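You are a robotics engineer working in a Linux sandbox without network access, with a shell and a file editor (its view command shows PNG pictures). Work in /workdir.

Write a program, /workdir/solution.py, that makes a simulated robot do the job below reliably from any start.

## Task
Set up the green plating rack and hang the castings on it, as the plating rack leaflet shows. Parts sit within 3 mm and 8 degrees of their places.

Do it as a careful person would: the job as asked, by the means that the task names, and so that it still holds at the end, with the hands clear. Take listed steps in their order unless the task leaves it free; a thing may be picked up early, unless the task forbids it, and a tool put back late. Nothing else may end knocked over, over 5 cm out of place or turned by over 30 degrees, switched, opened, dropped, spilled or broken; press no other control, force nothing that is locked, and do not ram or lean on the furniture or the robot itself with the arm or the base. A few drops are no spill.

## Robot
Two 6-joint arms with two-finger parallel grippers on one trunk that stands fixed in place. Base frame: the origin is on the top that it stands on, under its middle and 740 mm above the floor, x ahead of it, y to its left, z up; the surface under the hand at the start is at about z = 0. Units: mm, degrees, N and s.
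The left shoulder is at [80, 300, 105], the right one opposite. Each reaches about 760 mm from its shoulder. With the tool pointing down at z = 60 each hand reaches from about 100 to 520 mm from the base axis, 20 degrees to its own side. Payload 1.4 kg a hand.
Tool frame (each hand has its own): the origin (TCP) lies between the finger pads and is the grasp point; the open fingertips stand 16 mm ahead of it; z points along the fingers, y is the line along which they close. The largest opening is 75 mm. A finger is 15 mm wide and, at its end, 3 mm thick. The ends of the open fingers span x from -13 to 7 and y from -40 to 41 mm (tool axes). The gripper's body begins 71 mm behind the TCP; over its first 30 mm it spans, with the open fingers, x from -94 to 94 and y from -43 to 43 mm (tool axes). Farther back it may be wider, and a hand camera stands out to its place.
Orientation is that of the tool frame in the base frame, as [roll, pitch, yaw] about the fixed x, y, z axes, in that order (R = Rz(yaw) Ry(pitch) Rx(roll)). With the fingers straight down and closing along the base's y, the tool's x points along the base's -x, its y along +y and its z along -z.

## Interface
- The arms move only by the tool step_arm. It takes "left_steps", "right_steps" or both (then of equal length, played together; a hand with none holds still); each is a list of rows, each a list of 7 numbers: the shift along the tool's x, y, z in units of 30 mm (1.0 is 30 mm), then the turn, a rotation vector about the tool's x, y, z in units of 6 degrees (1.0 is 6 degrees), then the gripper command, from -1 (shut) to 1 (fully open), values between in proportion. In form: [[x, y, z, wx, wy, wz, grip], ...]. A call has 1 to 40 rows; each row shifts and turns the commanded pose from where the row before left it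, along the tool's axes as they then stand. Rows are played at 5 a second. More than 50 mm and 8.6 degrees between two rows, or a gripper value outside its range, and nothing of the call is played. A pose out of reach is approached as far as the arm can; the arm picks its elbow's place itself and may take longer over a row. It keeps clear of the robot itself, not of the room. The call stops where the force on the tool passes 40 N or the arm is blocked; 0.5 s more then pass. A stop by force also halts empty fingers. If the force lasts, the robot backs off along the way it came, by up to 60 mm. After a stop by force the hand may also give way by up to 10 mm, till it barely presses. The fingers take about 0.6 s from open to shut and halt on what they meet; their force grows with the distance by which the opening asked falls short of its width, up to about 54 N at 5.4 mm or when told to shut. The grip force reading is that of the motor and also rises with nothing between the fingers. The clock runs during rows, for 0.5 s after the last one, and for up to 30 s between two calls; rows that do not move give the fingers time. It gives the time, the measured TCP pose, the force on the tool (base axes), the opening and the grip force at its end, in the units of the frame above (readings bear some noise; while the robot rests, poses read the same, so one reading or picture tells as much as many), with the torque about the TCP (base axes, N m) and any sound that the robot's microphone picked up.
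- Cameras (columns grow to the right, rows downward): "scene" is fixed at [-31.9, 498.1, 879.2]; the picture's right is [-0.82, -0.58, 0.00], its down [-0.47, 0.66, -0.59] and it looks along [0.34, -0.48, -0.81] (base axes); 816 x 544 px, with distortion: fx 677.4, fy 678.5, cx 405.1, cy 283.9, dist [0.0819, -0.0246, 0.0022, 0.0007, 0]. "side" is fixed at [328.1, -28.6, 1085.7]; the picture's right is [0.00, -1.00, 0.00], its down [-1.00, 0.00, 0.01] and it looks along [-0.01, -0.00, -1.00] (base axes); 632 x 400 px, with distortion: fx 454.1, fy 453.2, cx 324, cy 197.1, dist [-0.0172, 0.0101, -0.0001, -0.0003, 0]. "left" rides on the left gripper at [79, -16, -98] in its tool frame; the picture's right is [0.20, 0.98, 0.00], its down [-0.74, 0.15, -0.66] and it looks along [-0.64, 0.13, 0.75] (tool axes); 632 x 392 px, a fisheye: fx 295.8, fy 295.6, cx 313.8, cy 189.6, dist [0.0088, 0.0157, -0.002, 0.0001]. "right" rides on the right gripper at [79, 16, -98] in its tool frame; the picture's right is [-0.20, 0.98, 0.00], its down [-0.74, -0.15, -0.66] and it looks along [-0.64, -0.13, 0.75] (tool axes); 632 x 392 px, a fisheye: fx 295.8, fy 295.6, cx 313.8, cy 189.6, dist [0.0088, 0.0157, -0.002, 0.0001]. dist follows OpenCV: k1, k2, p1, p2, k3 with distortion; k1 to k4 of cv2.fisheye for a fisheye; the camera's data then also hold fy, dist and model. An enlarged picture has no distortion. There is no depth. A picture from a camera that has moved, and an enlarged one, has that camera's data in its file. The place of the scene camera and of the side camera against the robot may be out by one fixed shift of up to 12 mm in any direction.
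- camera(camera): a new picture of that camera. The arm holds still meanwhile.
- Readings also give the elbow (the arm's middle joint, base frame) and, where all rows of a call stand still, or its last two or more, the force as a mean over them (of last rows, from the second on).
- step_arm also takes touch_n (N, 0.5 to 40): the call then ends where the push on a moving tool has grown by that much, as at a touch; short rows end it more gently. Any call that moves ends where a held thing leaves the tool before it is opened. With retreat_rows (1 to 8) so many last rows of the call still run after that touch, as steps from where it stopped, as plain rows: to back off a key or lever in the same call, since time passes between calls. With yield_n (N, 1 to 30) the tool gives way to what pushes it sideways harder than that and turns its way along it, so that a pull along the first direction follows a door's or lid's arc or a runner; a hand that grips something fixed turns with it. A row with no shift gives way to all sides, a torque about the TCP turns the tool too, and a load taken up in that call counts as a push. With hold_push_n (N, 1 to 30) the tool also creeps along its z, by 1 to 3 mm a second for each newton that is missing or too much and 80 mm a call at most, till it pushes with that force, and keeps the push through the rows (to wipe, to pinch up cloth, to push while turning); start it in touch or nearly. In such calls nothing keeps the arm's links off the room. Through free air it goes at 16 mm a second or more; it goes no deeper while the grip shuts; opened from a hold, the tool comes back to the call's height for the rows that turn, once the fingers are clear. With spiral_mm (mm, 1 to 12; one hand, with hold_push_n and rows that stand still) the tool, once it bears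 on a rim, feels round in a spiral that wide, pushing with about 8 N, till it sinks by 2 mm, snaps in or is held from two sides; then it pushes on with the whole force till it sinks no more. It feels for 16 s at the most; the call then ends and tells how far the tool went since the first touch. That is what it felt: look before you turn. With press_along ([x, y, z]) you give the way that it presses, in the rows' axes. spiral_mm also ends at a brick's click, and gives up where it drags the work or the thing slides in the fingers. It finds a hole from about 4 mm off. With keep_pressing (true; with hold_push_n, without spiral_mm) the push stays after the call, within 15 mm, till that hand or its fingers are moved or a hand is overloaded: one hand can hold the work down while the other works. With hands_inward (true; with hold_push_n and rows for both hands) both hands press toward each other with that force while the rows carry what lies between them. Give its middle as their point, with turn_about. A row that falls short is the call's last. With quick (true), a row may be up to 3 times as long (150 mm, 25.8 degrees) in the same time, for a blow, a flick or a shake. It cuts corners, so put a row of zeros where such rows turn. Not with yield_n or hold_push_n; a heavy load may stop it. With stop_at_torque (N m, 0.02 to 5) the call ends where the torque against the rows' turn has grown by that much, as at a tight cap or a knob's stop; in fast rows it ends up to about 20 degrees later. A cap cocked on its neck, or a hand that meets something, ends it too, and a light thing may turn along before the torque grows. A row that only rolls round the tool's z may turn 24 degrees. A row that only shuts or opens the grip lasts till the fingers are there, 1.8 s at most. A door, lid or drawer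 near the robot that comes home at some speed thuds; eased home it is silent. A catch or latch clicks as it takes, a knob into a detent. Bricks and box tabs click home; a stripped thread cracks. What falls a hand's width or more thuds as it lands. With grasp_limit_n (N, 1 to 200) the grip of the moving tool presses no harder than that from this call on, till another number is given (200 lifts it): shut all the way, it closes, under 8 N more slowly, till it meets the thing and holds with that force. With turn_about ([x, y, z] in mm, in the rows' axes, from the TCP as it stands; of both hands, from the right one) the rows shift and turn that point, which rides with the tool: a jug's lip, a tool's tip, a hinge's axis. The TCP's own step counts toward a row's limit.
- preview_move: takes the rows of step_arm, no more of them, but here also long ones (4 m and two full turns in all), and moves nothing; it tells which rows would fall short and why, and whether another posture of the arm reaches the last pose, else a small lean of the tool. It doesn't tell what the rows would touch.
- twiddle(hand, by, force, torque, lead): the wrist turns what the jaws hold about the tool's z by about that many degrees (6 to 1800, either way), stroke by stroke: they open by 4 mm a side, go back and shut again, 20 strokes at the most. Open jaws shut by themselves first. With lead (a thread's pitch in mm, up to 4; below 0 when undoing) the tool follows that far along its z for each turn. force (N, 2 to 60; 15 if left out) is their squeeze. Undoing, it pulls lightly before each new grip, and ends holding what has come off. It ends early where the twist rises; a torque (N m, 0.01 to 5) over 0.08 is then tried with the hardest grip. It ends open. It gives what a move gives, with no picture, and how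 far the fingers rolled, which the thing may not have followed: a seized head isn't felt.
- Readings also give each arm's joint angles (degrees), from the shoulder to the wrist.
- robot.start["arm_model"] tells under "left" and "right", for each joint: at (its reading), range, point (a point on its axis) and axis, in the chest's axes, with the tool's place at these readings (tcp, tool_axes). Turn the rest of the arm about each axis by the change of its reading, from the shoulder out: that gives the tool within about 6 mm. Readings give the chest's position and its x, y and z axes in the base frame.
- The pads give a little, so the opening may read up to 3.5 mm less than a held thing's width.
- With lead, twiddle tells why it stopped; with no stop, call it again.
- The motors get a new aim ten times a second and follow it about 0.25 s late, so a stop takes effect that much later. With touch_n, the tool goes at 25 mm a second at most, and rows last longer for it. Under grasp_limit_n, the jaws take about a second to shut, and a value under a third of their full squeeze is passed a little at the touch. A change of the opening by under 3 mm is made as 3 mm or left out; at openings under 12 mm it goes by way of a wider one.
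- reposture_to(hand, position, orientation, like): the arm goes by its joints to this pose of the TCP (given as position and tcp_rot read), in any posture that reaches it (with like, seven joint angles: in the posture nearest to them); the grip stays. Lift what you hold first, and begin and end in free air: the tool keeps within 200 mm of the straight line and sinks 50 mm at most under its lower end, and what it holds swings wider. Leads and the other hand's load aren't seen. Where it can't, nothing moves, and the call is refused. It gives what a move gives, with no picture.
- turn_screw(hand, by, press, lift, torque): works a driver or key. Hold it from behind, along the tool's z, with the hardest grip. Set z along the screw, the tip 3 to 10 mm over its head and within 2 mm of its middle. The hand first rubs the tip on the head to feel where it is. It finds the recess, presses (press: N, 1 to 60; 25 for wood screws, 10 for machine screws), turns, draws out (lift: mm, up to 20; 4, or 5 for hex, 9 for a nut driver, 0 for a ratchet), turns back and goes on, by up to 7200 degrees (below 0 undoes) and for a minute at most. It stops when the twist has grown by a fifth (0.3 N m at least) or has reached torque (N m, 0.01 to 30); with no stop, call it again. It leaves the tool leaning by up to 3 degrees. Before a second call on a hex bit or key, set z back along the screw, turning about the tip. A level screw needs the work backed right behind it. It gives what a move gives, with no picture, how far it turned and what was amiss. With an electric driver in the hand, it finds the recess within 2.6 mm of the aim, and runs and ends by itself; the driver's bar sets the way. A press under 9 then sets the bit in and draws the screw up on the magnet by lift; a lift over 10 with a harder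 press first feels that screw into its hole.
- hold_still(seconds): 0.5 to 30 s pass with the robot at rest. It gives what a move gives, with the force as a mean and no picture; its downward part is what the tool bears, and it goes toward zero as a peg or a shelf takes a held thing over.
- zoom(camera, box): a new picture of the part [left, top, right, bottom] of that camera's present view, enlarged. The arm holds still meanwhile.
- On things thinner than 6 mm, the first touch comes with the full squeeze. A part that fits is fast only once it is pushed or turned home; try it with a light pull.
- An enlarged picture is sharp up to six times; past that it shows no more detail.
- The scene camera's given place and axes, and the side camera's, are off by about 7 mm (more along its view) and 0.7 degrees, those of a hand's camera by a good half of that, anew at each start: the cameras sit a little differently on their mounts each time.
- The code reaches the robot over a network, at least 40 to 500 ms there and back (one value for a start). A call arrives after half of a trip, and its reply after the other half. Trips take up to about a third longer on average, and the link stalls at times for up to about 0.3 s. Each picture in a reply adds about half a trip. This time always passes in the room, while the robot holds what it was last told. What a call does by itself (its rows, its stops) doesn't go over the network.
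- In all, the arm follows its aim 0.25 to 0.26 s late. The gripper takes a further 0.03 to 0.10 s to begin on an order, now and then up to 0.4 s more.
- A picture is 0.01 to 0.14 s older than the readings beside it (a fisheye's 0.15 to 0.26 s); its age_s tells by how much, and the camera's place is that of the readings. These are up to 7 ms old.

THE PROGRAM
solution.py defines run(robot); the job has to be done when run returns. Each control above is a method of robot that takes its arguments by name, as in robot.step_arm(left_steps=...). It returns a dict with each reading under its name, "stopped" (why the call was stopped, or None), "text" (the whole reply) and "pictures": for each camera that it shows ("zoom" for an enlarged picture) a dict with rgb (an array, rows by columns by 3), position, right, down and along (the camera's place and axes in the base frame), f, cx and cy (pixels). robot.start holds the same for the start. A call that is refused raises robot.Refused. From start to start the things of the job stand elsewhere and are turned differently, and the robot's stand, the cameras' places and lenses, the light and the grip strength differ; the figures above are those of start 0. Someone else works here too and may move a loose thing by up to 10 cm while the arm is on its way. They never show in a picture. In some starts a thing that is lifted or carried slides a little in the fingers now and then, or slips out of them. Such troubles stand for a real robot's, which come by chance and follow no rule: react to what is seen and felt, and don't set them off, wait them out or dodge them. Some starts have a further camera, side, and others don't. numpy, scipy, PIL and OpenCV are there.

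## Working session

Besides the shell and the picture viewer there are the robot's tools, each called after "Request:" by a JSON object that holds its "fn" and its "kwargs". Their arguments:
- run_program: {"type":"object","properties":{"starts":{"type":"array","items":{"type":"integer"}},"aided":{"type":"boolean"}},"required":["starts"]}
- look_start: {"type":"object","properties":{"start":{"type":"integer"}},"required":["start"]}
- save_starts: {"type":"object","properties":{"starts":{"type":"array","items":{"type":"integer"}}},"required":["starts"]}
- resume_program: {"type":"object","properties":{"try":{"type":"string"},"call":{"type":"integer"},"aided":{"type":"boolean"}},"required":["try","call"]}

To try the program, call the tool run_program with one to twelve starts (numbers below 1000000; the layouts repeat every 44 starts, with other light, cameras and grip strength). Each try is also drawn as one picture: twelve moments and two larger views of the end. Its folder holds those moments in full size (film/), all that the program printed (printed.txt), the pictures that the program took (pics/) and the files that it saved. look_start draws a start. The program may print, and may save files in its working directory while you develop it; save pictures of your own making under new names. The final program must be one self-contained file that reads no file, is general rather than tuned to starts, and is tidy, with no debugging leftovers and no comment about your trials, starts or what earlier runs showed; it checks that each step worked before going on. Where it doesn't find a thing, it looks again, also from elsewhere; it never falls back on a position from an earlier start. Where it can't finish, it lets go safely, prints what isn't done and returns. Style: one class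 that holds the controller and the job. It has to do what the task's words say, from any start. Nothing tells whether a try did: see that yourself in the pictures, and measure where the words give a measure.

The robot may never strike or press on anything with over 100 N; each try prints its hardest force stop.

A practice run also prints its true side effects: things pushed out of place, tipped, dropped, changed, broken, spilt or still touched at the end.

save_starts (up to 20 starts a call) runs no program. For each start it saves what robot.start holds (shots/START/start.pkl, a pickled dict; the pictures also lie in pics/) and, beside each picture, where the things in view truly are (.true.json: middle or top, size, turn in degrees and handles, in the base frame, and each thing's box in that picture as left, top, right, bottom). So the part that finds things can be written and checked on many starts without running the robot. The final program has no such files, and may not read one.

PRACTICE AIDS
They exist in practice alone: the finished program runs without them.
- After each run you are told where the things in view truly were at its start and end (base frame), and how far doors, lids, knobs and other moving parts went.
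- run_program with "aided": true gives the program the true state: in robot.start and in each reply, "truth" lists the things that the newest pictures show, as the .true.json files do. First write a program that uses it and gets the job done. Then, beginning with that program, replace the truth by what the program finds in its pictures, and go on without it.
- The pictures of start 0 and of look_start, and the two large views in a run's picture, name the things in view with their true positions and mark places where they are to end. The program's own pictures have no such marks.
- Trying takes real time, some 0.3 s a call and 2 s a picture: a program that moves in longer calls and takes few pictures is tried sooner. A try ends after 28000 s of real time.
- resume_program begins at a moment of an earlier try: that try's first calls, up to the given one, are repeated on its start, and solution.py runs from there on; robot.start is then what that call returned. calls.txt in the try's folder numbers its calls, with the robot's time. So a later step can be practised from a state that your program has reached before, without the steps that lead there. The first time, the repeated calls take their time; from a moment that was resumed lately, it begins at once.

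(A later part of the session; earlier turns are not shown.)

```bash
cd /workdir; for f in $(grep -l "left the tool" runs/*/printed.txt runs/*/log.txt 2>/dev/null | xargs -n1 dirname | sort -u); do if [ -f $f/log.txt ]; then awk -v f=${f#runs/} '/ pick /{k=$4" "$5} /grip 0/{g=$1} /seat_part|set_down/{if($2!="!!")s=$2} /text.*left the tool/{print f,k,"grip",g,"lost",$1,$6,s}' $f/log.txt; else echo $f $(grep -c "left the tool" $f/printed.txt); fi; done; ls -d runs/* | wc -l
```

```text
021_start4 left bar grip [113 lost [114 in 
021_start4 left bar grip [193 lost [204 in 250s/339]
022_start4 left bar grip [212 lost [213 in 361s/404]
028_start14 right hook grip [594 lost [599 in 1264s/1412]
029_start17 left hook grip [534 lost [535 pan, 1168s/1356]
029_start19 right ring grip [194 lost [213 in 385s/408]
030_start22 right hook grip [706 lost [707 in 1447s/1591]
031_start25 left large grip [641 lost [676 in 1540s/1579]
031_start25 left medium grip [870 lost [884 in 1882s/1901]
039_start23 left bar grip [157 lost [158 in 214s/251]
040_start23 right large grip [565 lost [572 thud', 1461s/1675]
040_start6 left bar grip [140 lost [143 in 239s/255]
040_start6 left bar grip [181 lost [182 in 242s/257]
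041_start23 left bar grip [129 lost [130 in 204s/252]
041_start23 right ring grip [664 lost [666 thud', 1598s/1939]
runs/044_start34 1
runs/048_start40 1
051_start42 left bar grip [136 lost [137 in 186s/152]
052_start42 left bar grip [119 lost [122 in 279s/246]
053_start103 left bar grip [65 lost [66 in 
053_start104 left bar grip [273 lost [274 in 476s/579]
053_start104 left hook grip [744 lost [745 in 1625s/1971]
053_start99 right bar grip [113 lost [114 in 188s/244]
053_start99 right bar grip [148 lost [151 in 264s/335]
054_start106 left bar grip [231 lost [234 in 448s/490]
054_start109 pick something grip [564 lost [623 in 735s/1066]
054_start109 pick something grip [564 lost [698 in 735s/1066]
054_start109 left bar grip [856 lost [860 in 1018s/1596]
054_start110 left bar grip [126 lost [129 pan, 210s/210]
054_start112 right bar grip [141 lost [144 pan, 226s/230]
054_start112 left bar grip [283 lost [288 pan, 478s/568]
054_start99 right bar grip [151 lost [152 in 218s/211]
054_start99 right bar grip [201 lost [204 in 317s/357]
145
```

```bash
cd /workdir && ls shots/27/pics; python3 - <<'E'
import cv2,glob,json,numpy as np
a=cv2.imread(glob.glob('shots/27/pics/*scene.png')[0]);b=cv2.imread(glob.glob('shots/27/pics/*side.png')[0]);b=cv2.resize(b,None,fx=544/400,fy=544/400)
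cv2.imwrite('m.png',np.hstack([a,b[:544]]))
for n in range(44):
    p=glob.glob(f'shots/{n}/**/*side.true.json',recursive=True)[0];J=json.load(open(p));J=J if isinstance(J,list) else J['things']
    t=[t for t in J if 'frame' in t['name']][0];print(n,[round(x) for x in t['centre'][:2]],round(t['yaw']+90),end=' | ')
E
ls -d runs/*start27 runs/*start71 runs/*start23 2>/dev/null
```

```text
000_left.json
000_left.png
000_left.true.json
000_right.json
000_right.png
000_right.true.json
000_scene.json
000_scene.png
000_scene.true.json
000_side.json
000_side.png
000_side.true.json
0 [393, 29] -2 | 1 [357, 56] -2 | 2 [364, 27] 0 | 3 [330, 107] -1 | 4 [329, 105] -1 | 5 [367, 85] -2 | 6 [390, 90] 0 | 7 [388, 83] -3 | 8 [317, 92] -2 | 9 [390, 90] 0 | 10 [350, 65] 0 | 11 [402, -64] 2 | 12 [340, -10] 0 | 13 [390, 40] 0 | 14 [338, 87] -5 | 15 [390, 46] 0 | 16 [390, 40] 0 | 17 [379, 45] 8 | 18 [392, -65] 1 | 19 [331, 88] 8 | 20 [386, 100] 5 | 21 [390, 40] 0 | 22 [390, 40] 0 | 23 [381, -273] -1 | 24 [390, 4] -3 | 25 [340, 90] 0 | 26 [387, 33] 5 | 27 [404, 41] 182 | 28 [395, 90] 2 | 29 [380, 52] -4 | 30 [368, 86] 4 | 31 [371, 40] 0 | 32 [331, 93] -6 | 33 [325, 102] 1 | 34 [395, 35] -4 | 35 [344, 77] -1 | 36 [400, 97] -2 | 37 [377, 48] -3 | 38 [399, 56] -1 | 39 [399, 87] 2 | 40 [347, 76] -1 | 41 [394, 37] -2 | 42 [381, 78] 0 | 43 [393, -143] 1 | runs/034_start27
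runs/035_start23
runs/036_start23
runs/037_start23
runs/038_start23
runs/039_start23
runs/040_start23
runs/041_start23
runs/042_start23
```

View /workdir/m.png

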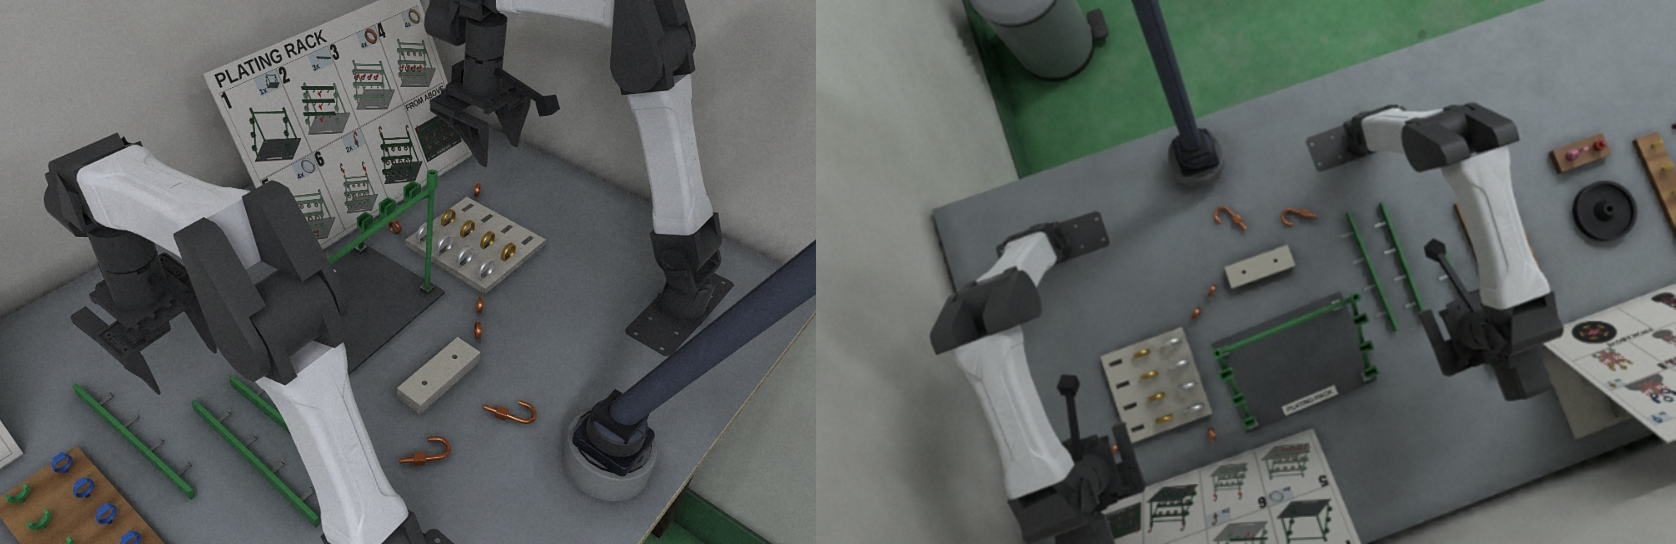

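```bash
cd /workdir && sed -n 1,3p runs/054_start99/calls.txt | cut -c1-200; for x in "40.6 140 143" "52.42 119 122" "53.99 148 151" "54.106 231 234" "54.109 856 860" "54.99 201 204" "54.99 151 152" "53.99 113 114" "41.23 664 666" "53.104 744 745"; do set -- $x; echo "== $x"; ./w.sh $1 $2 $3 170 | grep -E "text|grip 0" | cut -c1-110; d=$(printf "runs/%03d_start%s" ${1%.*} ${1#*.}); sed -n "$(($2)),$(($3+1))p" $d/calls.txt | cut -c1-50 | tr '\n' ';'; echo; done; grep -n "left the tool" runs/044_start34/printed.txt runs/048_start40/printed.txt
```

```text
1 0.1 s zoom
2 0.3 s zoom
3 1.1 s reposture_to
== 40.6 140 143
[140] grip 0 5.1 
[143] text ['stopped in row 8 (left hand): the held thing left the tool']
140 235.8 s step_arm;141 239.3 s step_arm;142 239.4 s zoom;143 242.1 s step_arm;144 242.9 s reposture_to;
== 52.42 119 122
[119] grip 0 5.3 
[122] text ['stopped in row 12 (left hand): the held thing left the tool']
119 275.0 s step_arm;120 278.7 s step_arm;121 279.1 s zoom;122 283.7 s step_arm;123 284.8 s reposture_to;
== 53.99 148 151
[148] grip 0 5.2 
[151] text ['stopped in row 11 (right hand): the held thing left the tool']
148 260.7 s step_arm;149 264.1 s step_arm;150 264.1 s zoom;151 267.7 s step_arm;152 268.5 s reposture_to;
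== 54.106 231 234
[231] grip 0 17.3 
[234] text ['stopped in row 21 (left hand): the held thing left the tool']
231 444.4 s step_arm;232 447.5 s step_arm;233 447.7 s zoom;234 453.2 s step_arm;235 454.0 s reposture_to;
== 54.109 856 860
[856] grip 0 17.0 
[860] text ['stopped in row 14 (left hand): the held thing left the tool']
856 1011.0 s step_arm;857 1014.2 s step_arm;858 1014.3 s zoom;859 1018.1 s step_arm;860 1023.0 s step_arm;861 1023.7 s reposture_to;
== 54.99 201 204
[201] grip 0 5.2 
[204] text ['stopped in row 8 (right hand): the held thing left the tool']
201 344.3 s step_arm;202 347.4 s step_arm;203 347.5 s zoom;204 350.4 s step_arm;205 351.1 s reposture_to;
== 54.99 151 152
[151] grip 0 5.2 
[152] text ['stopped in row 10 (right hand): the held thing left the tool']
151 270.9 s step_arm;152 274.0 s step_arm;153 274.8 s reposture_to;
== 53.99 113 114
[113] grip 0 5.2 
[114] text ['stopped in row 13 (right hand): the held thing left the tool']
113 218.8 s step_arm;114 221.8 s step_arm;115 222.6 s reposture_to;
== 41.23 664 666
[664] grip 0 6.2 
[666] text ['heard: thud', 'stopped in row 21 (right hand): the held thing left the tool']
664 1594.0 s step_arm;665 1597.7 s step_arm;666 1603.6 s step_arm;667 1604.4 s reposture_to;
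== 53.104 744 745
[744] grip 0 10.7 
[745] text ['stopped in row 9 (left hand): the held thing left the tool']
744 1685.2 s step_arm;745 1687.8 s step_arm;746 1688.9 s reposture_to;
runs/044_start34/printed.txt:1:the left arm stopped: stopped in row 22 (left hand): the held thing left the tool; the commanded pose is now the measured one
runs/048_start40/printed.txt:4:the right arm stopped: stopped in row 13 (right hand): the held thing left the tool; the commanded pose is now the measured one
```

```bash
cd /workdir && for n in 99 105 106 107 108 109 110 112; do echo "== $n"; ./sm.sh 54.$n 70 1100; done; python3 - <<'E'
import cv2,glob,numpy as np
from v import *
ims=[]
for n in (99,105,106,107,108,109,110):
    D=load(f'54.{n}');k=[i for i,f in enumerate(D['fits']) if 'check_rack' in f['who'] and D['obs'][f['v']]['name']=='side'][-1];ims.append(over(getview(D,D['fits'][k]['v']),[],400,txt=str(n)))
show(ims,4)
E
```

```text
== 99
[71] DROP bar at [-11 73 239.] ; [95] -> left [473 189 9.] via (([305., 120., 9.]), -90) 7.1; [108] TOUCH 2.2 [-.4 -.3 -2.2 .2 -.3 -.1]; [142] -> right [99 49 9.] via (([170., 40., 9.]), 0) 4.7; [152] text ['stopped in row 10 (right hand): the held thing left the t; [177] -> right [100 54 9.] via (([170., ., 9.]), 0) 5.9; [191] TOUCH 3.4 [-.1 .6 -3.4 -.1 -.1 -.1]; [204] text ['stopped in row 8 (right hand): the held thing left the to; [297] the bar is not where it was ; [392] the bar is not where it was ; [490] the bar is not where it was ; [581] -> right [225 3 23.] via (([170., 120., 3.]), -30) 19.0; [594] TOUCH 7.9 [-1.3 .8 -7.8 .2 -.1 -.2]; [601] the bar is not where it was ; [625] the bar is not where it was ; [683] -> right [170 107 3.] via (([215., 80., 3.]), -60) 17.9; [687] the bar is not where it was ; [742] -> right [170 107 3.] via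 (([215., 80., 3.]), -60) 20.4; [746] the bar is not where it was ; [831] -> right [355 -64 7.] via (([170., -160., 3.]), 30) 35.5; [843] no clear way for the right arm ; [843] no clear way for the right arm ; [843] no clear way for the right ar

== 105
[83] text ['heard: thud']; [83] DROP bar at [-11 30 186.] ; [137] BLOCKED [-.5 -4.5 6.6 -.9 -.2 -.3] T[-1.1 -9.1 30.9 0]; [145] BLOCKED [-.2 -2.6 7.7 -.9 -.7 -.2] T[-.8 -7.1 31.9 0]; [157] BLOCKED [3.6 -7 9.9 -1.9 -1 -.1] T[2.6 -11.6 18.9 0]; [169] BLOCKED [4.5 -6.4 13.1 -2.1 -1.3 -.1] T[4.3 -13.9 17.9 1]; [175] the bar does not go into its seat ; [179] TOUCH 1.9 [-1.2 .5 -1.6 -.1 -.3 .]; [241] BLOCKED [3 -1.9 3.5 -.4 -.4 -.] T[3.3 -6.7 26.9 0]; [260] BLOCKED [-1.1 -5.6 6.2 -1.4 -.3 .2] T[-2.2 -2.9 17.9 1]; [298] DROP bar at [-12 6 159.] ; [373] no bar can be taken ; [448] no bar can be taken ; [525] no bar can be taken ; [597] no bar can be taken ; [670] no bar can be taken ; [745] no bar can be taken ; 

== 106
[73] text ['heard: thud']; [73] DROP bar at [-102 79 133.] ; [123] -> left [319 251 9.] via (([305., 200., 9.]), 120) 9.2; [138] TOUCH -.5 [-.4 .2 .5 -.1 .1 .1]; [152] text ['heard: thud']; [152] DROP bar at [23 185 248.] ; [174] -> right [295 4 3.] via (([170., 120., 3.]), 90) 22.8; [192] TOUCH -.6 [.9 1.1 .4 -.4 .2 -.]; [200] the bar is not where it was ; [223] -> left [100 153 3.] via (([215., 160., 3.]), 180) 17.9; [234] text ['stopped in row 21 (left hand): the held thing left the to; [257] -> left [102 137 3.] via (([170., 80., 3.]), -120) 18.0; [272] TOUCH .9 [.4 .4 -.8 0 .1 -.1]; [301] -> left [438 146 9.] via (([305., 240., 3.]), 90) 30.3; [316] TOUCH -.7 [.1 -.3 .6 0 0 .1]; [332] text ['heard: thud']; [332] DROP bar at [70 73 316.] ; [357] no bar can be taken ; [376] no bar can be taken ; [395] no bar can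 be taken ; 

== 107
[99] DROP bar at [51 60 252.] ; [117] -> left [304 330 9.] via (([440., 280., 9.]), 90) 7.0; [131] TOUCH .7 [0 -1.4 -.7 .1 -.1 .2]; [160] -> left [300 152 7.] via (([440., 360., 3.]), -90) 43.1; [163] the bar is not where it was ; [179] -> left [300 148 7.] via (([350., 320., 3.]), -60) 67.5; [182] the bar is not where it was ; [240] no bar can be taken ; [300] no bar can be taken ; [354] -> left [302 144 7.] via (([305., 280., 3.]), 90) 45.5; [357] the bar is not where it was ; [372] -> left [314 135 13.] via (([395., 280., 9.]), 60) 23.6; [375] the bar is not where it was ; 

== 108
[69] DROP bar at [-41 31 123.] ; [136] BLOCKED [-3 3.6 4.8 .9 .2 -.2] T[-4.3 .6 18.9 0]; [159] the bar does not go into its seat ; [165] TOUCH 6.7 [2.5 -4.9 -6.3 1.2 -.3 .1]; [217] -> left [341 161 7.] via (([215., -240., 3.]), 0) 54.5; [220] the bar is not where it was ; [239] -> left [285 406 9.] via (([305., 320., 9.]), 120) 8.1; [253] TOUCH -1.0 [-1.1 -.9 1 .1 -.3 -.]; [267] DROP bar at [-6 94 241.] ; [340] the bar is not where it was ; [412] the bar is not where it was ; [458] -> left [322 142 9.] via (([395., 280., 9.]), 90) 15.8; [462] the bar is not where it was ; [552] no bar can be taken ; [627] the bar is not where it was ; [704] -> right [441 127 13.] via (([440., -240., 3.]), -30) 59.5; [707] no clear way for the right arm ; [734] -> right [328 152 9.] via (([260., -320., 3.]), -120) 38.6; [739] the bar is not where it was ; [815] -> left [441 127 13.] via (([440., 320., 3.]), -60) 55.6; [820] the bar is not where it was ; [896] the bar is not where it was ; [977] no bar can be taken ; [1056] no bar can be taken ; [1133] no bar can be taken ; 

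== 109
[69] DROP bar at [-32 38 176.] ; [89] -> left [308 282 9.] via (([215., 200., 9.]), -30) 5.9; [103] TOUCH .3 [0 -.9 -.3 0 .1 -.2]; [131] -> left [267 331 9.] via (([305., 320., 9.]), 120) 6.6; [145] TOUCH -.5 [2.9 1.2 1.6 -.2 .6 .]; [159] DROP bar at [-1 51 222.] ; [226] -> left [353 92 7.] via (([350., 280., 3.]), 120) 43.4; [236] the bar has shifted in the left hand ; [237] no clear way for the left arm ; [237] no clear way for the left arm ; [237] no clear way for the left arm ; [237] no clear way for the left arm ; [310] -> left [348 96 7.] via (([350., 280., 3.]), 120) 47.6; [322] the bar has shifted in the left hand ; [323] no clear way for the left arm ; [323] no clear way for the left arm ; [323] no clear way for the left arm ; [323] no clear way for the left arm ; [346] -> left [344 97 3.] via (([395., 280., 3.]), 120) 64.0; [355] the bar has shifted in the left hand ; [356] no clear way for the left arm ; [356] no clear way for the left arm ; [356] no clear way for the left arm ; [356] no clear way for the left arm ; [422] -> left [339 100 3.] via (([350., 280., 3.]), 120) 

== 110
[99] DROP bar at [-113 152 175.] ; [129] text ['head pan, tilt: [-6.8, 57.1]', 'stopped in row 9 (left ha; [182] the bar is not where it was ; [214] DROP bar at [-25 -29 154.] ; [313] -> left [370 347 9.] via (([305., 240., 9.]), 120) 9.3; [327] TOUCH 5.7 [3.8 .4 -5.2 0 .9 -.2]; [376] -> right [370 -19 7.] via (([170., -40., 3.]), -150) 62.8; [379] the bar is not where it was ; [398] -> right [370 -19 7.] via (([170., -40., 3.]), -150) 66.6; [401] the bar is not where it was ; [432] no bar can be taken ; [458] no bar can be taken ; [485] no bar can be taken ; 

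== 112
[68] text ['head pan, tilt: [1.7, 58.3]', 'heard: thud']; [68] DROP bar at [-56 165 204.] ; [113] -> left [506 282 9.] via (([350., 280., 9.]), -60) 18.7; [127] TOUCH -1.0 [.7 -.5 .9 .2 -.1 .]; [144] text ['head pan, tilt: [1.7, 58.3]', 'stopped in row 9 (right ha; [175] DROP bar at [-19 106 179.] ; [203] -> left [219 164 9.] via (([305., 280., 9.]), 60) 18.5; [209] the bar is not where it was ; [236] -> left [220 163 9.] via (([260., 280., 9.]), 120) 13.1; [241] the bar is not where it was ; [285] the bar does not go into its seat ; [288] text ['head pan, tilt: [1.7, 58.3]', 'stopped in row 5 (left han; [335] -> left [344 143 9.] via (([440., 200., 3.]), 60) 33.9; [344] the bar has shifted in the left hand ; [349] TOUCH 20.0 [-17.2 16.9 -7.2 -2.9 -3.3 -1.7]; [349] something is in the way of the bar ; [353] TOUCH 5.7 [-4.5 3.7 -3.1 -.6 -.9 -.3]; [422] no bar can be taken ; [476] text ['head pan, tilt: [1.7, 58.3]', 'heard: thud']; [476] DROP bar at [114 263 131.] ; [495] -> left [522 256 9.] via (([395., 240., 9.]), 90) 12.6; [509] TOUCH .7 [.1 .4 -.7 0 0 -.1]; 
```

View /workdir/m.png

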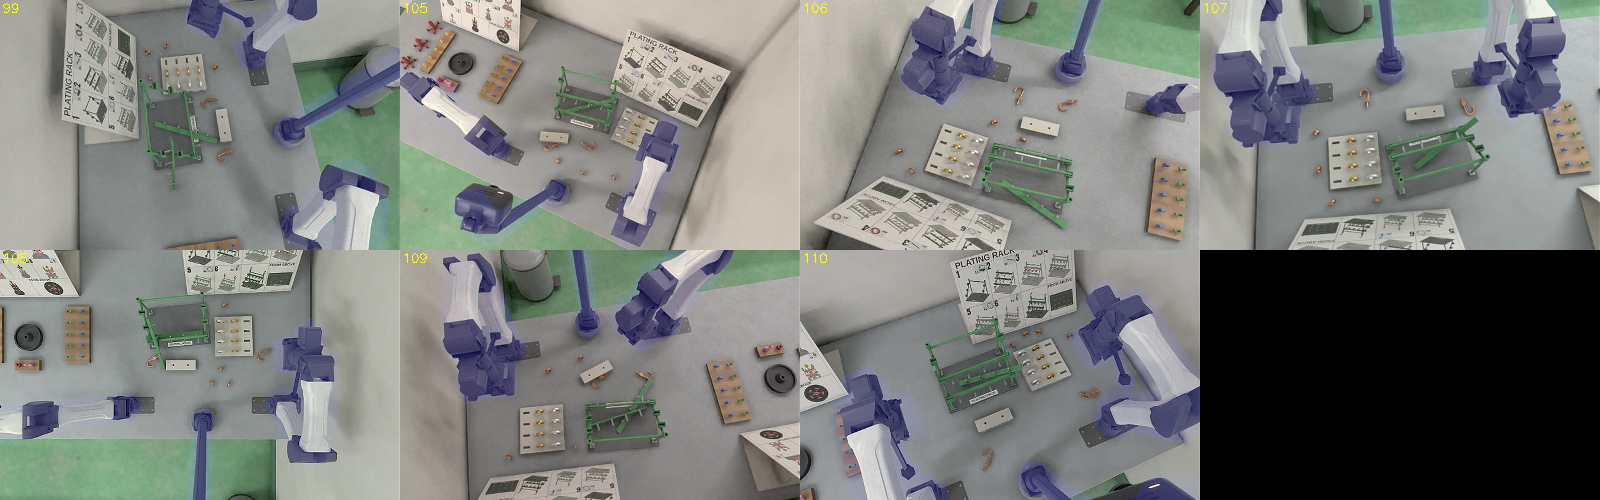

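```bash
cd /workdir && for x in "54.99 594 601" "54.99 620 625" "54.99 683 687" "54.106 192 200" "54.112 203 209" "54.112 236 241" "54.110 176 182"; do echo "== $x"; ./w.sh $x 100 | grep -E "fit.*(part|ident.*bar)| is |->" | head -8; done
```

```text
== 54.99 594 601
[597] -> left [170 121 3.] grasp [-14 55 0 69 69 69.] via False 12.9
[601] fit#630 part cbar .85 n274 [170.1 116 4 -124.9]
[601] is [169.0, 117.0, 14.0, -118.0, 90]
[601] !! pick the bar is not where it was
[601] PRINT the bar is not where it was 
== 54.99 620 625
[622] -> left [170 118 3.] grasp [-14 3 0 69 69 69.] via False 17.5
[625] fit#678 part cbar .85 n237 [171.2 114.8 2.3 -75.9]
[625] is [169.0, 117.0, 14.0, -118.0, 90]
[625] !! pick the bar is not where it was
[625] PRINT the bar is not where it was 
== 54.99 683 687
[683] fit#778 identify bar .00 n188 [167.2 110.2 9 149.1]
[683] fit#779 identify bar .11 n227 [143.8 71.5 9 -31.]
[683] fit#780 identify bar .97 n187 [169.7 107.5 2.9 -130.7]
[683] fit#781 identify bar .99 n187 [169.7 107.5 2.9 -130.7]
[683] fit#782 identify bar .00 n222 [119.6 31.2 9.3 -30.9]
[683] fit#783 identify bar .91 n185 [166.7 110.1 9.1 148.3]
[683] -> right [170 107 3.] grasp [-14 -55 0 -69 69 -69.] via (array([215., 80., 3.]), -60) 17.9
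[687] fit#784 part cbar .84 n183 [164.8 109.3 3 -132.2]
== 54.106 192 200
[195] -> left [169 121 3.] grasp [-14 55 0 69 69 69.] via False 15.3
[200] fit#194 part cbar .00 n283 [168.7 121.1 3 93.7]
[200] fit#195 part cbar .60 n185 [168.9 152.2 5 -.4]
[200] is [93.0, 151.0, 14.0, -178.0, 90]
[200] !! pick the bar is not where it was
[200] PRINT the bar is not where it was 
== 54.112 203 209
[203] fit#222 identify bar .86 n170 [219.3 164.2 9.1 158.8]
[203] fit#223 identify bar .85 n172 [219.3 164.2 9.1 -21.2]
[203] fit#224 identify bar .17 n164 [223.1 163.8 2.9 110.5]
[203] fit#225 identify bar .27 n165 [223.2 164 3 120.8]
[203] fit#226 identify bar .00 n208 [235.1 204.9 9.3 -21.2]
[203] fit#227 identify bar .22 n163 [219.6 164.7 9.3 158.6]
[203] -> left [219 164 9.] grasp [0 52 13 -121 -121 -13.] via (array([305., 280., 9.]), 60) 18.5
[207] fit#228 part cbar .53 n158 [217.3 166.5 9.5 158.5]
== 54.112 236 241
[236] fit#273 identify bar .82 n175 [220.1 163 9.1 159.1]
[236] fit#274 identify bar .81 n176 [220.1 163 9.1 -20.9]
[236] fit#275 identify bar .01 n176 [259.7 244.1 3.1 115.]
[236] fit#276 identify bar .01 n179 [259.6 243.8 3.1 117.7]
[236] fit#277 identify bar .01 n169 [218.9 158.9 9.3 -21.3]
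[236] fit#278 identify bar .17 n166 [220.4 163.3 9.3 158.9]
[236] -> left [220 163 9.] grasp [0 -5 12 -116 -116 -21.] via (array([260., 280., 9.]), 120) 13.1
[239] fit#279 part cbar .52 n192 [217.9 168.2 8.7 158.7]
== 54.110 176 182
[178] -> right [250 132 4.] grasp [-14 -7 0 -76 58 -58.] via False 16.9
[182] fit#208 part cbar .73 n213 [252 132.8 4 -72.1]
[182] is [259.0, 133.0, 17.0, -56.0, 88]
[182] !! pick the bar is not where it was
[182] PRINT the bar is not where it was 
```

```bash
cd /workdir && cat src/p4.py | sed -n '/def note/,$p' | head -420
```

```text
    def note(self, kind, pose):
        self.things.append(Bag(kind=kind, pose=pose, seat=None, on_rack=None, lead=1.))

    def note_seated(self, thing):
        self.things += [thing] * (not thing.seat.thing)
        thing.seat.thing = thing

    def forget(self, thing):
        self.things = [other for other in self.things if other is not thing]
        self.in_doubt = True
        if thing.seat:
            thing.seat.thing = None

    def top_under(self, point):
        """The height of the tray, the block, the rack's plate or the table at a point."""
        tops = [(thing.pose, SHAPES[thing.kind].half * [1, 1, 2]) for thing in self.loose('tray') + self.loose('block')]
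        return next((size[2] for pose, size in tops + [(self.rack.pose, PLATE)]
                     if (abs(apply(inv(pose), point)) < size)[:2].all()), 0.)

    def identify(self, view, kind, blob):
        """The pose in which a part of this kind explains a patch best."""
        shape, hidden, top = SHAPES[kind], self.masked(view), self.top_under(blob.middle)
        pixel = project(view, blob.middle)
        for block in self.loose('block'):
            (point, camera), half = apply(inv(block.pose), [blob.middle, view.pose[:3, 3]]), SHAPES['block'].half
            if (point - np.clip(point, -half, half))[:2] @ (camera - point)[:2] < 0:  # it lies behind the block
                hidden |= grown(paint(view, SHAPES['block'].hulls, block.pose), 2)

        def on_patch(pose):
            middle = apply(pose, shape.edges[:, :3].mean(0))
            return frame(*(ground(view, pixel, middle[2]) - middle)) @ pose

        if kind == 'hook':
            poses = [frame(z=top, rz=yaw) @ rest for rest in resting(kind) for yaw in range(0, 360, 15)]
        elif kind in RADIUS:
            upright, flat = resting(kind)
            poses = [frame(z=min(top, 5), rz=yaw) @ upright for yaw in range(0, 180, 15)] + [frame(z=top) @ flat]
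        else:  # a bar's body looks much the same however it lies, so its prongs have to tell
            spare, fits = max(0, 231 - blob.length) / 2, []
            for (number, rest), turn in itertools.product(enumerate(resting(kind)), (90, -90)):
                centred = on_patch(frame(z=top, rz=blob.heading + turn) @ rest)
                poses = [centred @ frame(y=shift) for shift in {0, -spare, spare}]
                found = best_fit(view, shape, poses, [4, 4, 1, 1.5, 1.5, 3], hidden)
                prongs = support(view, SHAPES['prongs'], found.pose, hidden) / 2
                tips = prong_tips_show(view, found.pose, hidden)
                fits.append((found.score * (1 + tips) + prongs - number / 9, found))
            return max(fits, key=lambda pair: pair[0])[1]
        found = best_fit(view, shape, list(map(on_patch, poses)), [4, 4, 1, 1.5, 1.5, 9], hidden)
        if found.score > .8 or not any(tried.kind == kind for tried in self.tries):
            return found
        poses = propped(poses[-1] if kind in RADIUS else found.pose)
        if kind == 'hook':  # it can also lie on its back
            poses += [frame(z=top + 7, rz=yaw) @ frame(ry=-99) @ frame(rz=roll)
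                      for yaw in range(0, 360, 15) for roll in (0, -30, 30, -58, 58)]
        tilted = best_fit(view, shape, list(map(on_patch, poses)), [4, 4, 2, 8, 8, 9], hidden)
        return tilted if tilted.score > max(.72, found.score + .12) else found

    def tray_places(self, wide):
        """Sets of poses to try for the tray: where it was last seen, then those that a wide view suggests."""
        yield from ([tray.pose] for tray in self.loose('tray'))
        allowed = (MAP_CELLS[..., :2] @ self.walls[:, :2].T + self.walls[:, 2] < -30).all(-1)
        allowed &= (norm(MAP_CELLS, axis=-1) < 750) & (MAP_CELLS[..., 0] > 100)
        for guess in tray_guesses(wide, self.masked(wide), allowed):
            yield [guess @ frame(rz=turn) for turn in (0, 90, -7, 83, 7, 97)]

    def find_tray(self, wide):
        """Finds the tray and the hoops that stand in its slots."""
        for guesses in self.tray_places(wide):
            view = self.look_at(wide.name, apply(guesses[0], SHAPES['tray'].hulls[0]), 30)
            found = best_fit(view, SHAPES['tray'], guesses, [4, 4, .7, .2, .2, 3], self.masked(view))
            if found.count < 90 and len(guesses) == 1:
                return
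            if found.count >= 90 and found.score > .75:
                break
        else:
            return
        pose = max(found.pose, found.pose @ frame(rz=180), key=lambda way:
                   sum(support(view, SHAPES[kind], way @ slot, view.hidden) for kind, slot in TRAY_SLOTS)
                   + sum(2 * way[:, 0] @ tray.pose[:, 0] for tray in self.loose('tray')))
        if not self.loose('tray'):
            self.note('tray', pose)
        tray = self.loose('tray')[0]
        if wide.name in self.fixed or norm((pose - tray.pose)[:3, 3]) > 15:
            tray.pose = pose
        for kind, slot in TRAY_SLOTS:
            if self.is_wanted(kind, pose @ slot):
                hidden = self.masked(view)
                found = fit(view, SHAPES[kind], pose @ slot, spread([1, 1.5, .7, .1, .1, .1]), hidden)
                if found.score > .45 and found.count > 40 and stands_out(view, SHAPES[kind], found.pose, hidden):
                    self.note(kind, found.pose)

    def find_block(self, wide):
        """Finds the pale block that stands among the loose parts."""
        pale, hidden = tint(wide, 'pale'), self.masked(wide)
        for tray in self.loose('tray'):
            hidden |= grown(paint(wide, SHAPES['tray'].hulls, tray.pose), 3)
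        light = ndimage.binary_opening((pale > np.median(pale[wide.bare]) + .1) & (hidden == 0), np.ones((7, 7)))
        for blob in blobs(wide, light, 20):
            if 90 < blob.length < 165 and 28 < blob.width < 75 and self.clutter_at(blob.middle) < 40:
                guesses = [frame(*blob.middle[:2], rz=blob.heading + turn) for turn in (0, -8, 8)]
                view = self.look_at(wide.name, apply(guesses[0], SHAPES['block'].hulls[0]), 30)
                found = best_fit(view, SHAPES['block'], guesses, [6, 6, .5, .2, .2, 4], self.masked(view))
                if found.score * found.count > .75 * outline_length(view, SHAPES['block'], found.pose):
                    self.things = [thing for thing in self.things if thing.kind != 'block']
                    self.note('block', found.pose)
                    return

    def silver_blobs(self, wide):
        """Where silver hoops were set down, and small patches that are lighter and no warmer than what is around."""
        size = 2 * int(8 * wide.f / norm((wide.pose - self.rack.pose)[:3, 3])) + 1
        light = ndimage.white_tophat(tint(wide, 'silver'), size) > .13
        cool = tint(wide, 'copper') < cv2.blur(tint(wide, 'copper'), (4 * size, 4 * size)) + .005
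        patches = ndimage.binary_closing(light & cool & (self.masked(wide) == 0), np.ones((size * 2 // 3,) * 2))
        return ([Bag(middle=pose[:3, 3], heading=0., length=36., width=36.) for kind, pose in self.set_aside
                 if kind == 'large hoop' and sample(wide.hidden, project(wide, pose[None, None, :3, 3]), 1) == 0]
                + [blob for blob in blobs(wide, patches, 10) if 22 < blob.length < 70 and norm(blob.middle) < 600])

    def warm_blobs(self, wide):
        found = [blob for blob in blobs(wide, (tint(wide, 'copper') > .22) & (self.masked(wide) == 0), 10)
                 if 14 < blob.length < 110]
        for blob in found:
            red, green, blue = blob.rgb
            blob.hue = (green - blue) / (red - blue)
            blob.gold = blob.hue > .56
        return [blob for blob in found if blob.hue > .18]

    def find_parts(self, wide):
        """Adds the parts that a wide view shows and that are not known yet."""
        if self.missing('medium hoop') or self.missing('large hoop'):
            self.find_tray(wide)
        if wide.name in self.fixed:
            self.find_block(wide)
        self.map_clutter()
        green = (tint(wide, 'green') > .14) & (self.masked(wide, margin=3) == 0)
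        leads = [(blob, ['bar']) for blob in blobs(wide, green, 9) if 110 < blob.length < 300 and blob.width < 60]
        leads += [(blob, ['medium hoop'] if blob.gold else ['ring', 'hook']) for blob in self.warm_blobs(wide)]
        if self.searched_all or any(tried.kind == 'large hoop' for tried in self.tries):
            leads += [(blob, ['large hoop']) for blob in self.silver_blobs(wide)]
        for blob, kinds in sorted(leads, key=lambda lead: self.clutter_at(lead[0].middle)):
            if not any(self.missing(kind) for kind in kinds) or self.clutter_at(blob.middle) > 22:
                continue
            ends = apply(frame(*blob.middle, rz=blob.heading), CORNERS * [blob.length / 2, blob.width / 2, 0])
            view = self.look_at(wide.name, ends, 35)
            kind, found = max(((kind, self.identify(view, kind, blob)) for kind in kinds), key=lambda x: x[1].score)
            share = found.count / outline_length(view, SHAPES[kind], found.pose)
            if share > .35 and found.score > max(.62, 1.1 - .6 * share) and self.is_wanted(kind, found.pose) \
                    and stands_out(view, SHAPES[kind], found.pose, self.masked(view)):
                self.note(kind, found.pose)

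    def clutter_at(self, point):
        """How deep a point lies within things that are not the job's."""
        cell = np.round((point[:2] - MAP_LOW) / MAP_CELL).astype(int)
        return self.clutter_depth[tuple(cell)] if ((cell >= 0) & (cell < self.clutter_depth.shape)).all() else np.inf

    def seen_cells(self, masks):
        return np.any([sample(np.uint8(mask), project(view, MAP_CELLS)) > 0
                       for view, mask in zip(self.overviews, masks)], 0)

    def map_walls(self):
        """Takes a wall to stand wherever the bare table is seen to end at a wide, plain surface."""
        bare = ndimage.binary_opening(self.seen_cells(view.bare for view in self.overviews), np.ones((5, 5)))
        self.plain |= ndimage.binary_opening(self.seen_cells(view.plain for view in self.overviews), np.ones((12, 12)))
        sides = ConvexHull(np.vstack([HOME_GROUND, MAP_CELLS[bare][:, :2]])).equations
        beyond = MAP_CELLS[..., :2] @ sides[:, :2].T + sides[:, 2]
        farthest = beyond.max(-1, keepdims=True)
        strips = (abs(farthest - 120) < 110) & (beyond > farthest - 15)
        self.walls = sides[strips[self.plain].sum(0) > .07 * strips.sum((0, 1))]

    def map_clutter(self):
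        """Maps where no fixed camera sees the bare table: leaflets, walls and whatever else stands about."""
        self.map_walls()
        for view in self.overviews:
            paint(view, [CORNERS * (PLATE + [6, 4, 1])], self.rack.pose, view.known)
            for thing in self.things:
                view.known |= grown(paint(view, SHAPES[thing.kind].hulls, thing.pose), 4)
        bare = self.seen_cells(view.bare for view in self.overviews)
        self.open_table = ndimage.binary_erosion(ndimage.binary_closing(bare, np.ones((8, 8))), iterations=2)
        taken = self.seen_cells(view.taken & (view.known == 0) for view in self.overviews)
        clutter = cv2.morphologyEx((taken & ~bare).astype(np.uint8), cv2.MORPH_OPEN, np.ones((2, 2), np.uint8))
        clutter = ndimage.binary_fill_holes(cv2.morphologyEx(clutter, cv2.MORPH_CLOSE, np.ones((5, 5), np.uint8)))
        clutter = ndimage.binary_opening(clutter, np.ones((4, 4)))
        if clutter.any():
            inside = ndimage.distance_transform_edt(clutter) * MAP_CELL
            outside, nearest = ndimage.distance_transform_edt(~clutter, return_indices=True)
            labels = ndimage.label(clutter)[0]
            self.clutter_depth = inside - outside * MAP_CELL
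            self.clutter_tall = np.isin(labels, labels[inside > 36])[tuple(nearest)] & (MAP_CELLS[..., 0] > 130)

    def overview(self, name):
        """A fixed camera's whole view, which is kept for the map."""
        wide = self.wide_views(name)[0]
        wide.bare, wide.taken, wide.plain = table_and_clutter(wide)
        wide.known = wide.hidden.copy()
        self.overviews = self.overviews[-5:] + [wide]
        return wide

    def survey(self):
        """Looks afresh, from one stance of the arms after another, until every loose part is known."""
        self.things = [thing for thing in self.things if thing.seat or thing.kind not in PARTS]
        self.overviews, self.in_doubt = [], False
        hands = [arm.name for arm in self.arms]
        stances = [(None, self.fixed), ((-45, 45), [*self.fixed, *hands]), ((0, 0), [*hands, *self.fixed]),
                   ((-75, 75), hands), ((40, -40), [*hands, *self.fixed]), ((75, 0), self.fixed)]
        for number, (swings, names) in enumerate(stances):
            if swings:
                for arm, swing in zip(self.arms, swings):
                    self.attempt(self.park, arm, swing)
            else:
                self.uncover(self.rack.pose)
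            wides = {name: [self.overview(name)] for name in names if name in self.fixed}
            if not swings:
                self.check_rack()
            for name in names:
                for wide in wides.get(name) or self.wide_views(name):
                    self.find_parts(wide)
                    if not any(self.missing(kind) for kind in PARTS) and (self.loose('block') or number > 1):
                        self.map_clutter()
                        return
        self.empty_places, self.searched_all = [], True

    def raise_arm(self, arm):
        self.get_in_step(arm)
        self.sight_fingers(arm)
        self.drive(arm, [arm.q + [0, -22, 0, 0, 0, 0], PARKED - [0, 0, 15, 0, 0, 0], PARKED])

    def get_ready(self):
        """Finds the rack, and calibrates the arms and the cameras on it."""
        for name in self.fixed:
            self.overview(name)
        self.map_walls()
        self.find_rack()
        self.things = [self.rack]
        for arm in self.arms:
            self.calibrate_arm(arm)
        self.map_clutter()
        self.uncover(self.rack.pose)
        for name in self.fixed:
            if view := self.gauged_view(name):
                self.fixed[name] = view.pose
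```

```bash
cd /workdir && sed -n '/^def prong_tips_show/,/^def [a-z_]*(.*$/p' src/p2.py | head -30; sed -n '/^def bar_ends_show/,/^$/p' src/p2.py; cat > a100.py <<'E'
from v import *
ims=[]
for r,n in (('54.99',630),('54.99',678),('54.99',784),('54.112',228),('54.112',279),('54.110',208)):
    D=load(r);f,v,h,sh=fitview(D,n);sys.stdout.write(f"{r} {n} {bar_ends_show(v,f['pose'],h)} {prong_tips_show(v,f['pose'],h):.2f}\n");ims.append(fitim(D,n,500))
show(ims,3)
E
python3 a100.py; ./w.sh 54.112 207 209; ./w.sh 54.112 239 241
```

```text
def prong_tips_show(view, pose, hidden):
    """From -1 to 1: whether the prongs' tips are grey where they stand in front of a bar's green face."""
    if apply(inv(pose), view.pose[:3, 3])[0] > -25:
        return 0.
    face = paint(view, [CORNERS * [0, 114, 8] - [3, 0, 0]], pose)
    tips = paint(view, [CORNERS * [0, 1.5, 1.7] + [-25, y, -6.2] for y in PRONGS], pose) > hidden
    return np.sign(.08 - tint(view, 'green')[tips & (face > 0)]).sum() / (tips.sum() + 10)


def rack_guesses(view, unseen=0.):
def bar_ends_show(view, pose, hidden):
    """Whether the green goes as far as a bar's ends and no farther.  Its outline also fits one prong along."""
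    body = grown(paint(view, SHAPES['bar'].hulls, pose), 4)
    for middle in (-136, -92, 92, 136):
        within = abs(middle) < 100
        at = project(view, apply(pose, np.mgrid[0:1, middle - 13:middle + 14:2, -6:7:6].reshape(3, -1).T))[None]
        green = sample(tint(view, 'green'), at)[sample(hidden if within else hidden | body, at, 1) == 0]
        if len(green) > 11 and (np.percentile(green, 75 if within else 50) > .1) != within:
            return False
    return True

54.99 630 True -0.90
54.99 678 True -0.98
54.99 784 True -0.92
54.112 228 True 0.00
54.112 279 True 0.00
54.110 208 False -0.38
[207] fit#228 part cbar .53 n158 [217.3 166.5 9.5 158.5]
[207] fit#229 part cbar .60 n144 [218.9 172 9.9 158.6]
[207] CORRECT left [201 116 22.] [2.3 -2.5 -.4] [.5 -.5 .]
[207] is [216.0, 158.0, 17.0, -111.0, 115]
[209] fit#230 part cbar .47 n132 [218.2 166.7 9.5 158.6]
[209] fit#231 part cbar .47 n135 [218.3 168.4 5.3 158.6]
[209] is [216.0, 158.0, 17.0, -111.0, 114]
[209] !! pick the bar is not where it was
[209] PRINT the bar is not where it was 
[209] recover
[239] fit#279 part cbar .52 n192 [217.9 168.2 8.7 158.7]
[239] fit#280 part cbar .58 n192 [219 174.4 4 158.8]
[239] CORRECT left [222 168 22.] [2.2 -5.2 .4] [.4 -.8 .2]
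[239] is [217.0, 158.0, 17.0, -111.0, 114]
[241] fit#281 part cbar .47 n165 [218.8 168.7 8.8 159.]
[241] fit#282 part cbar .48 n169 [218.4 169.3 6.1 159.]
[241] is [217.0, 158.0, 17.0, -111.0, 112]
[241] !! pick the bar is not where it was
[241] PRINT the bar is not where it was 
[241] recover
```

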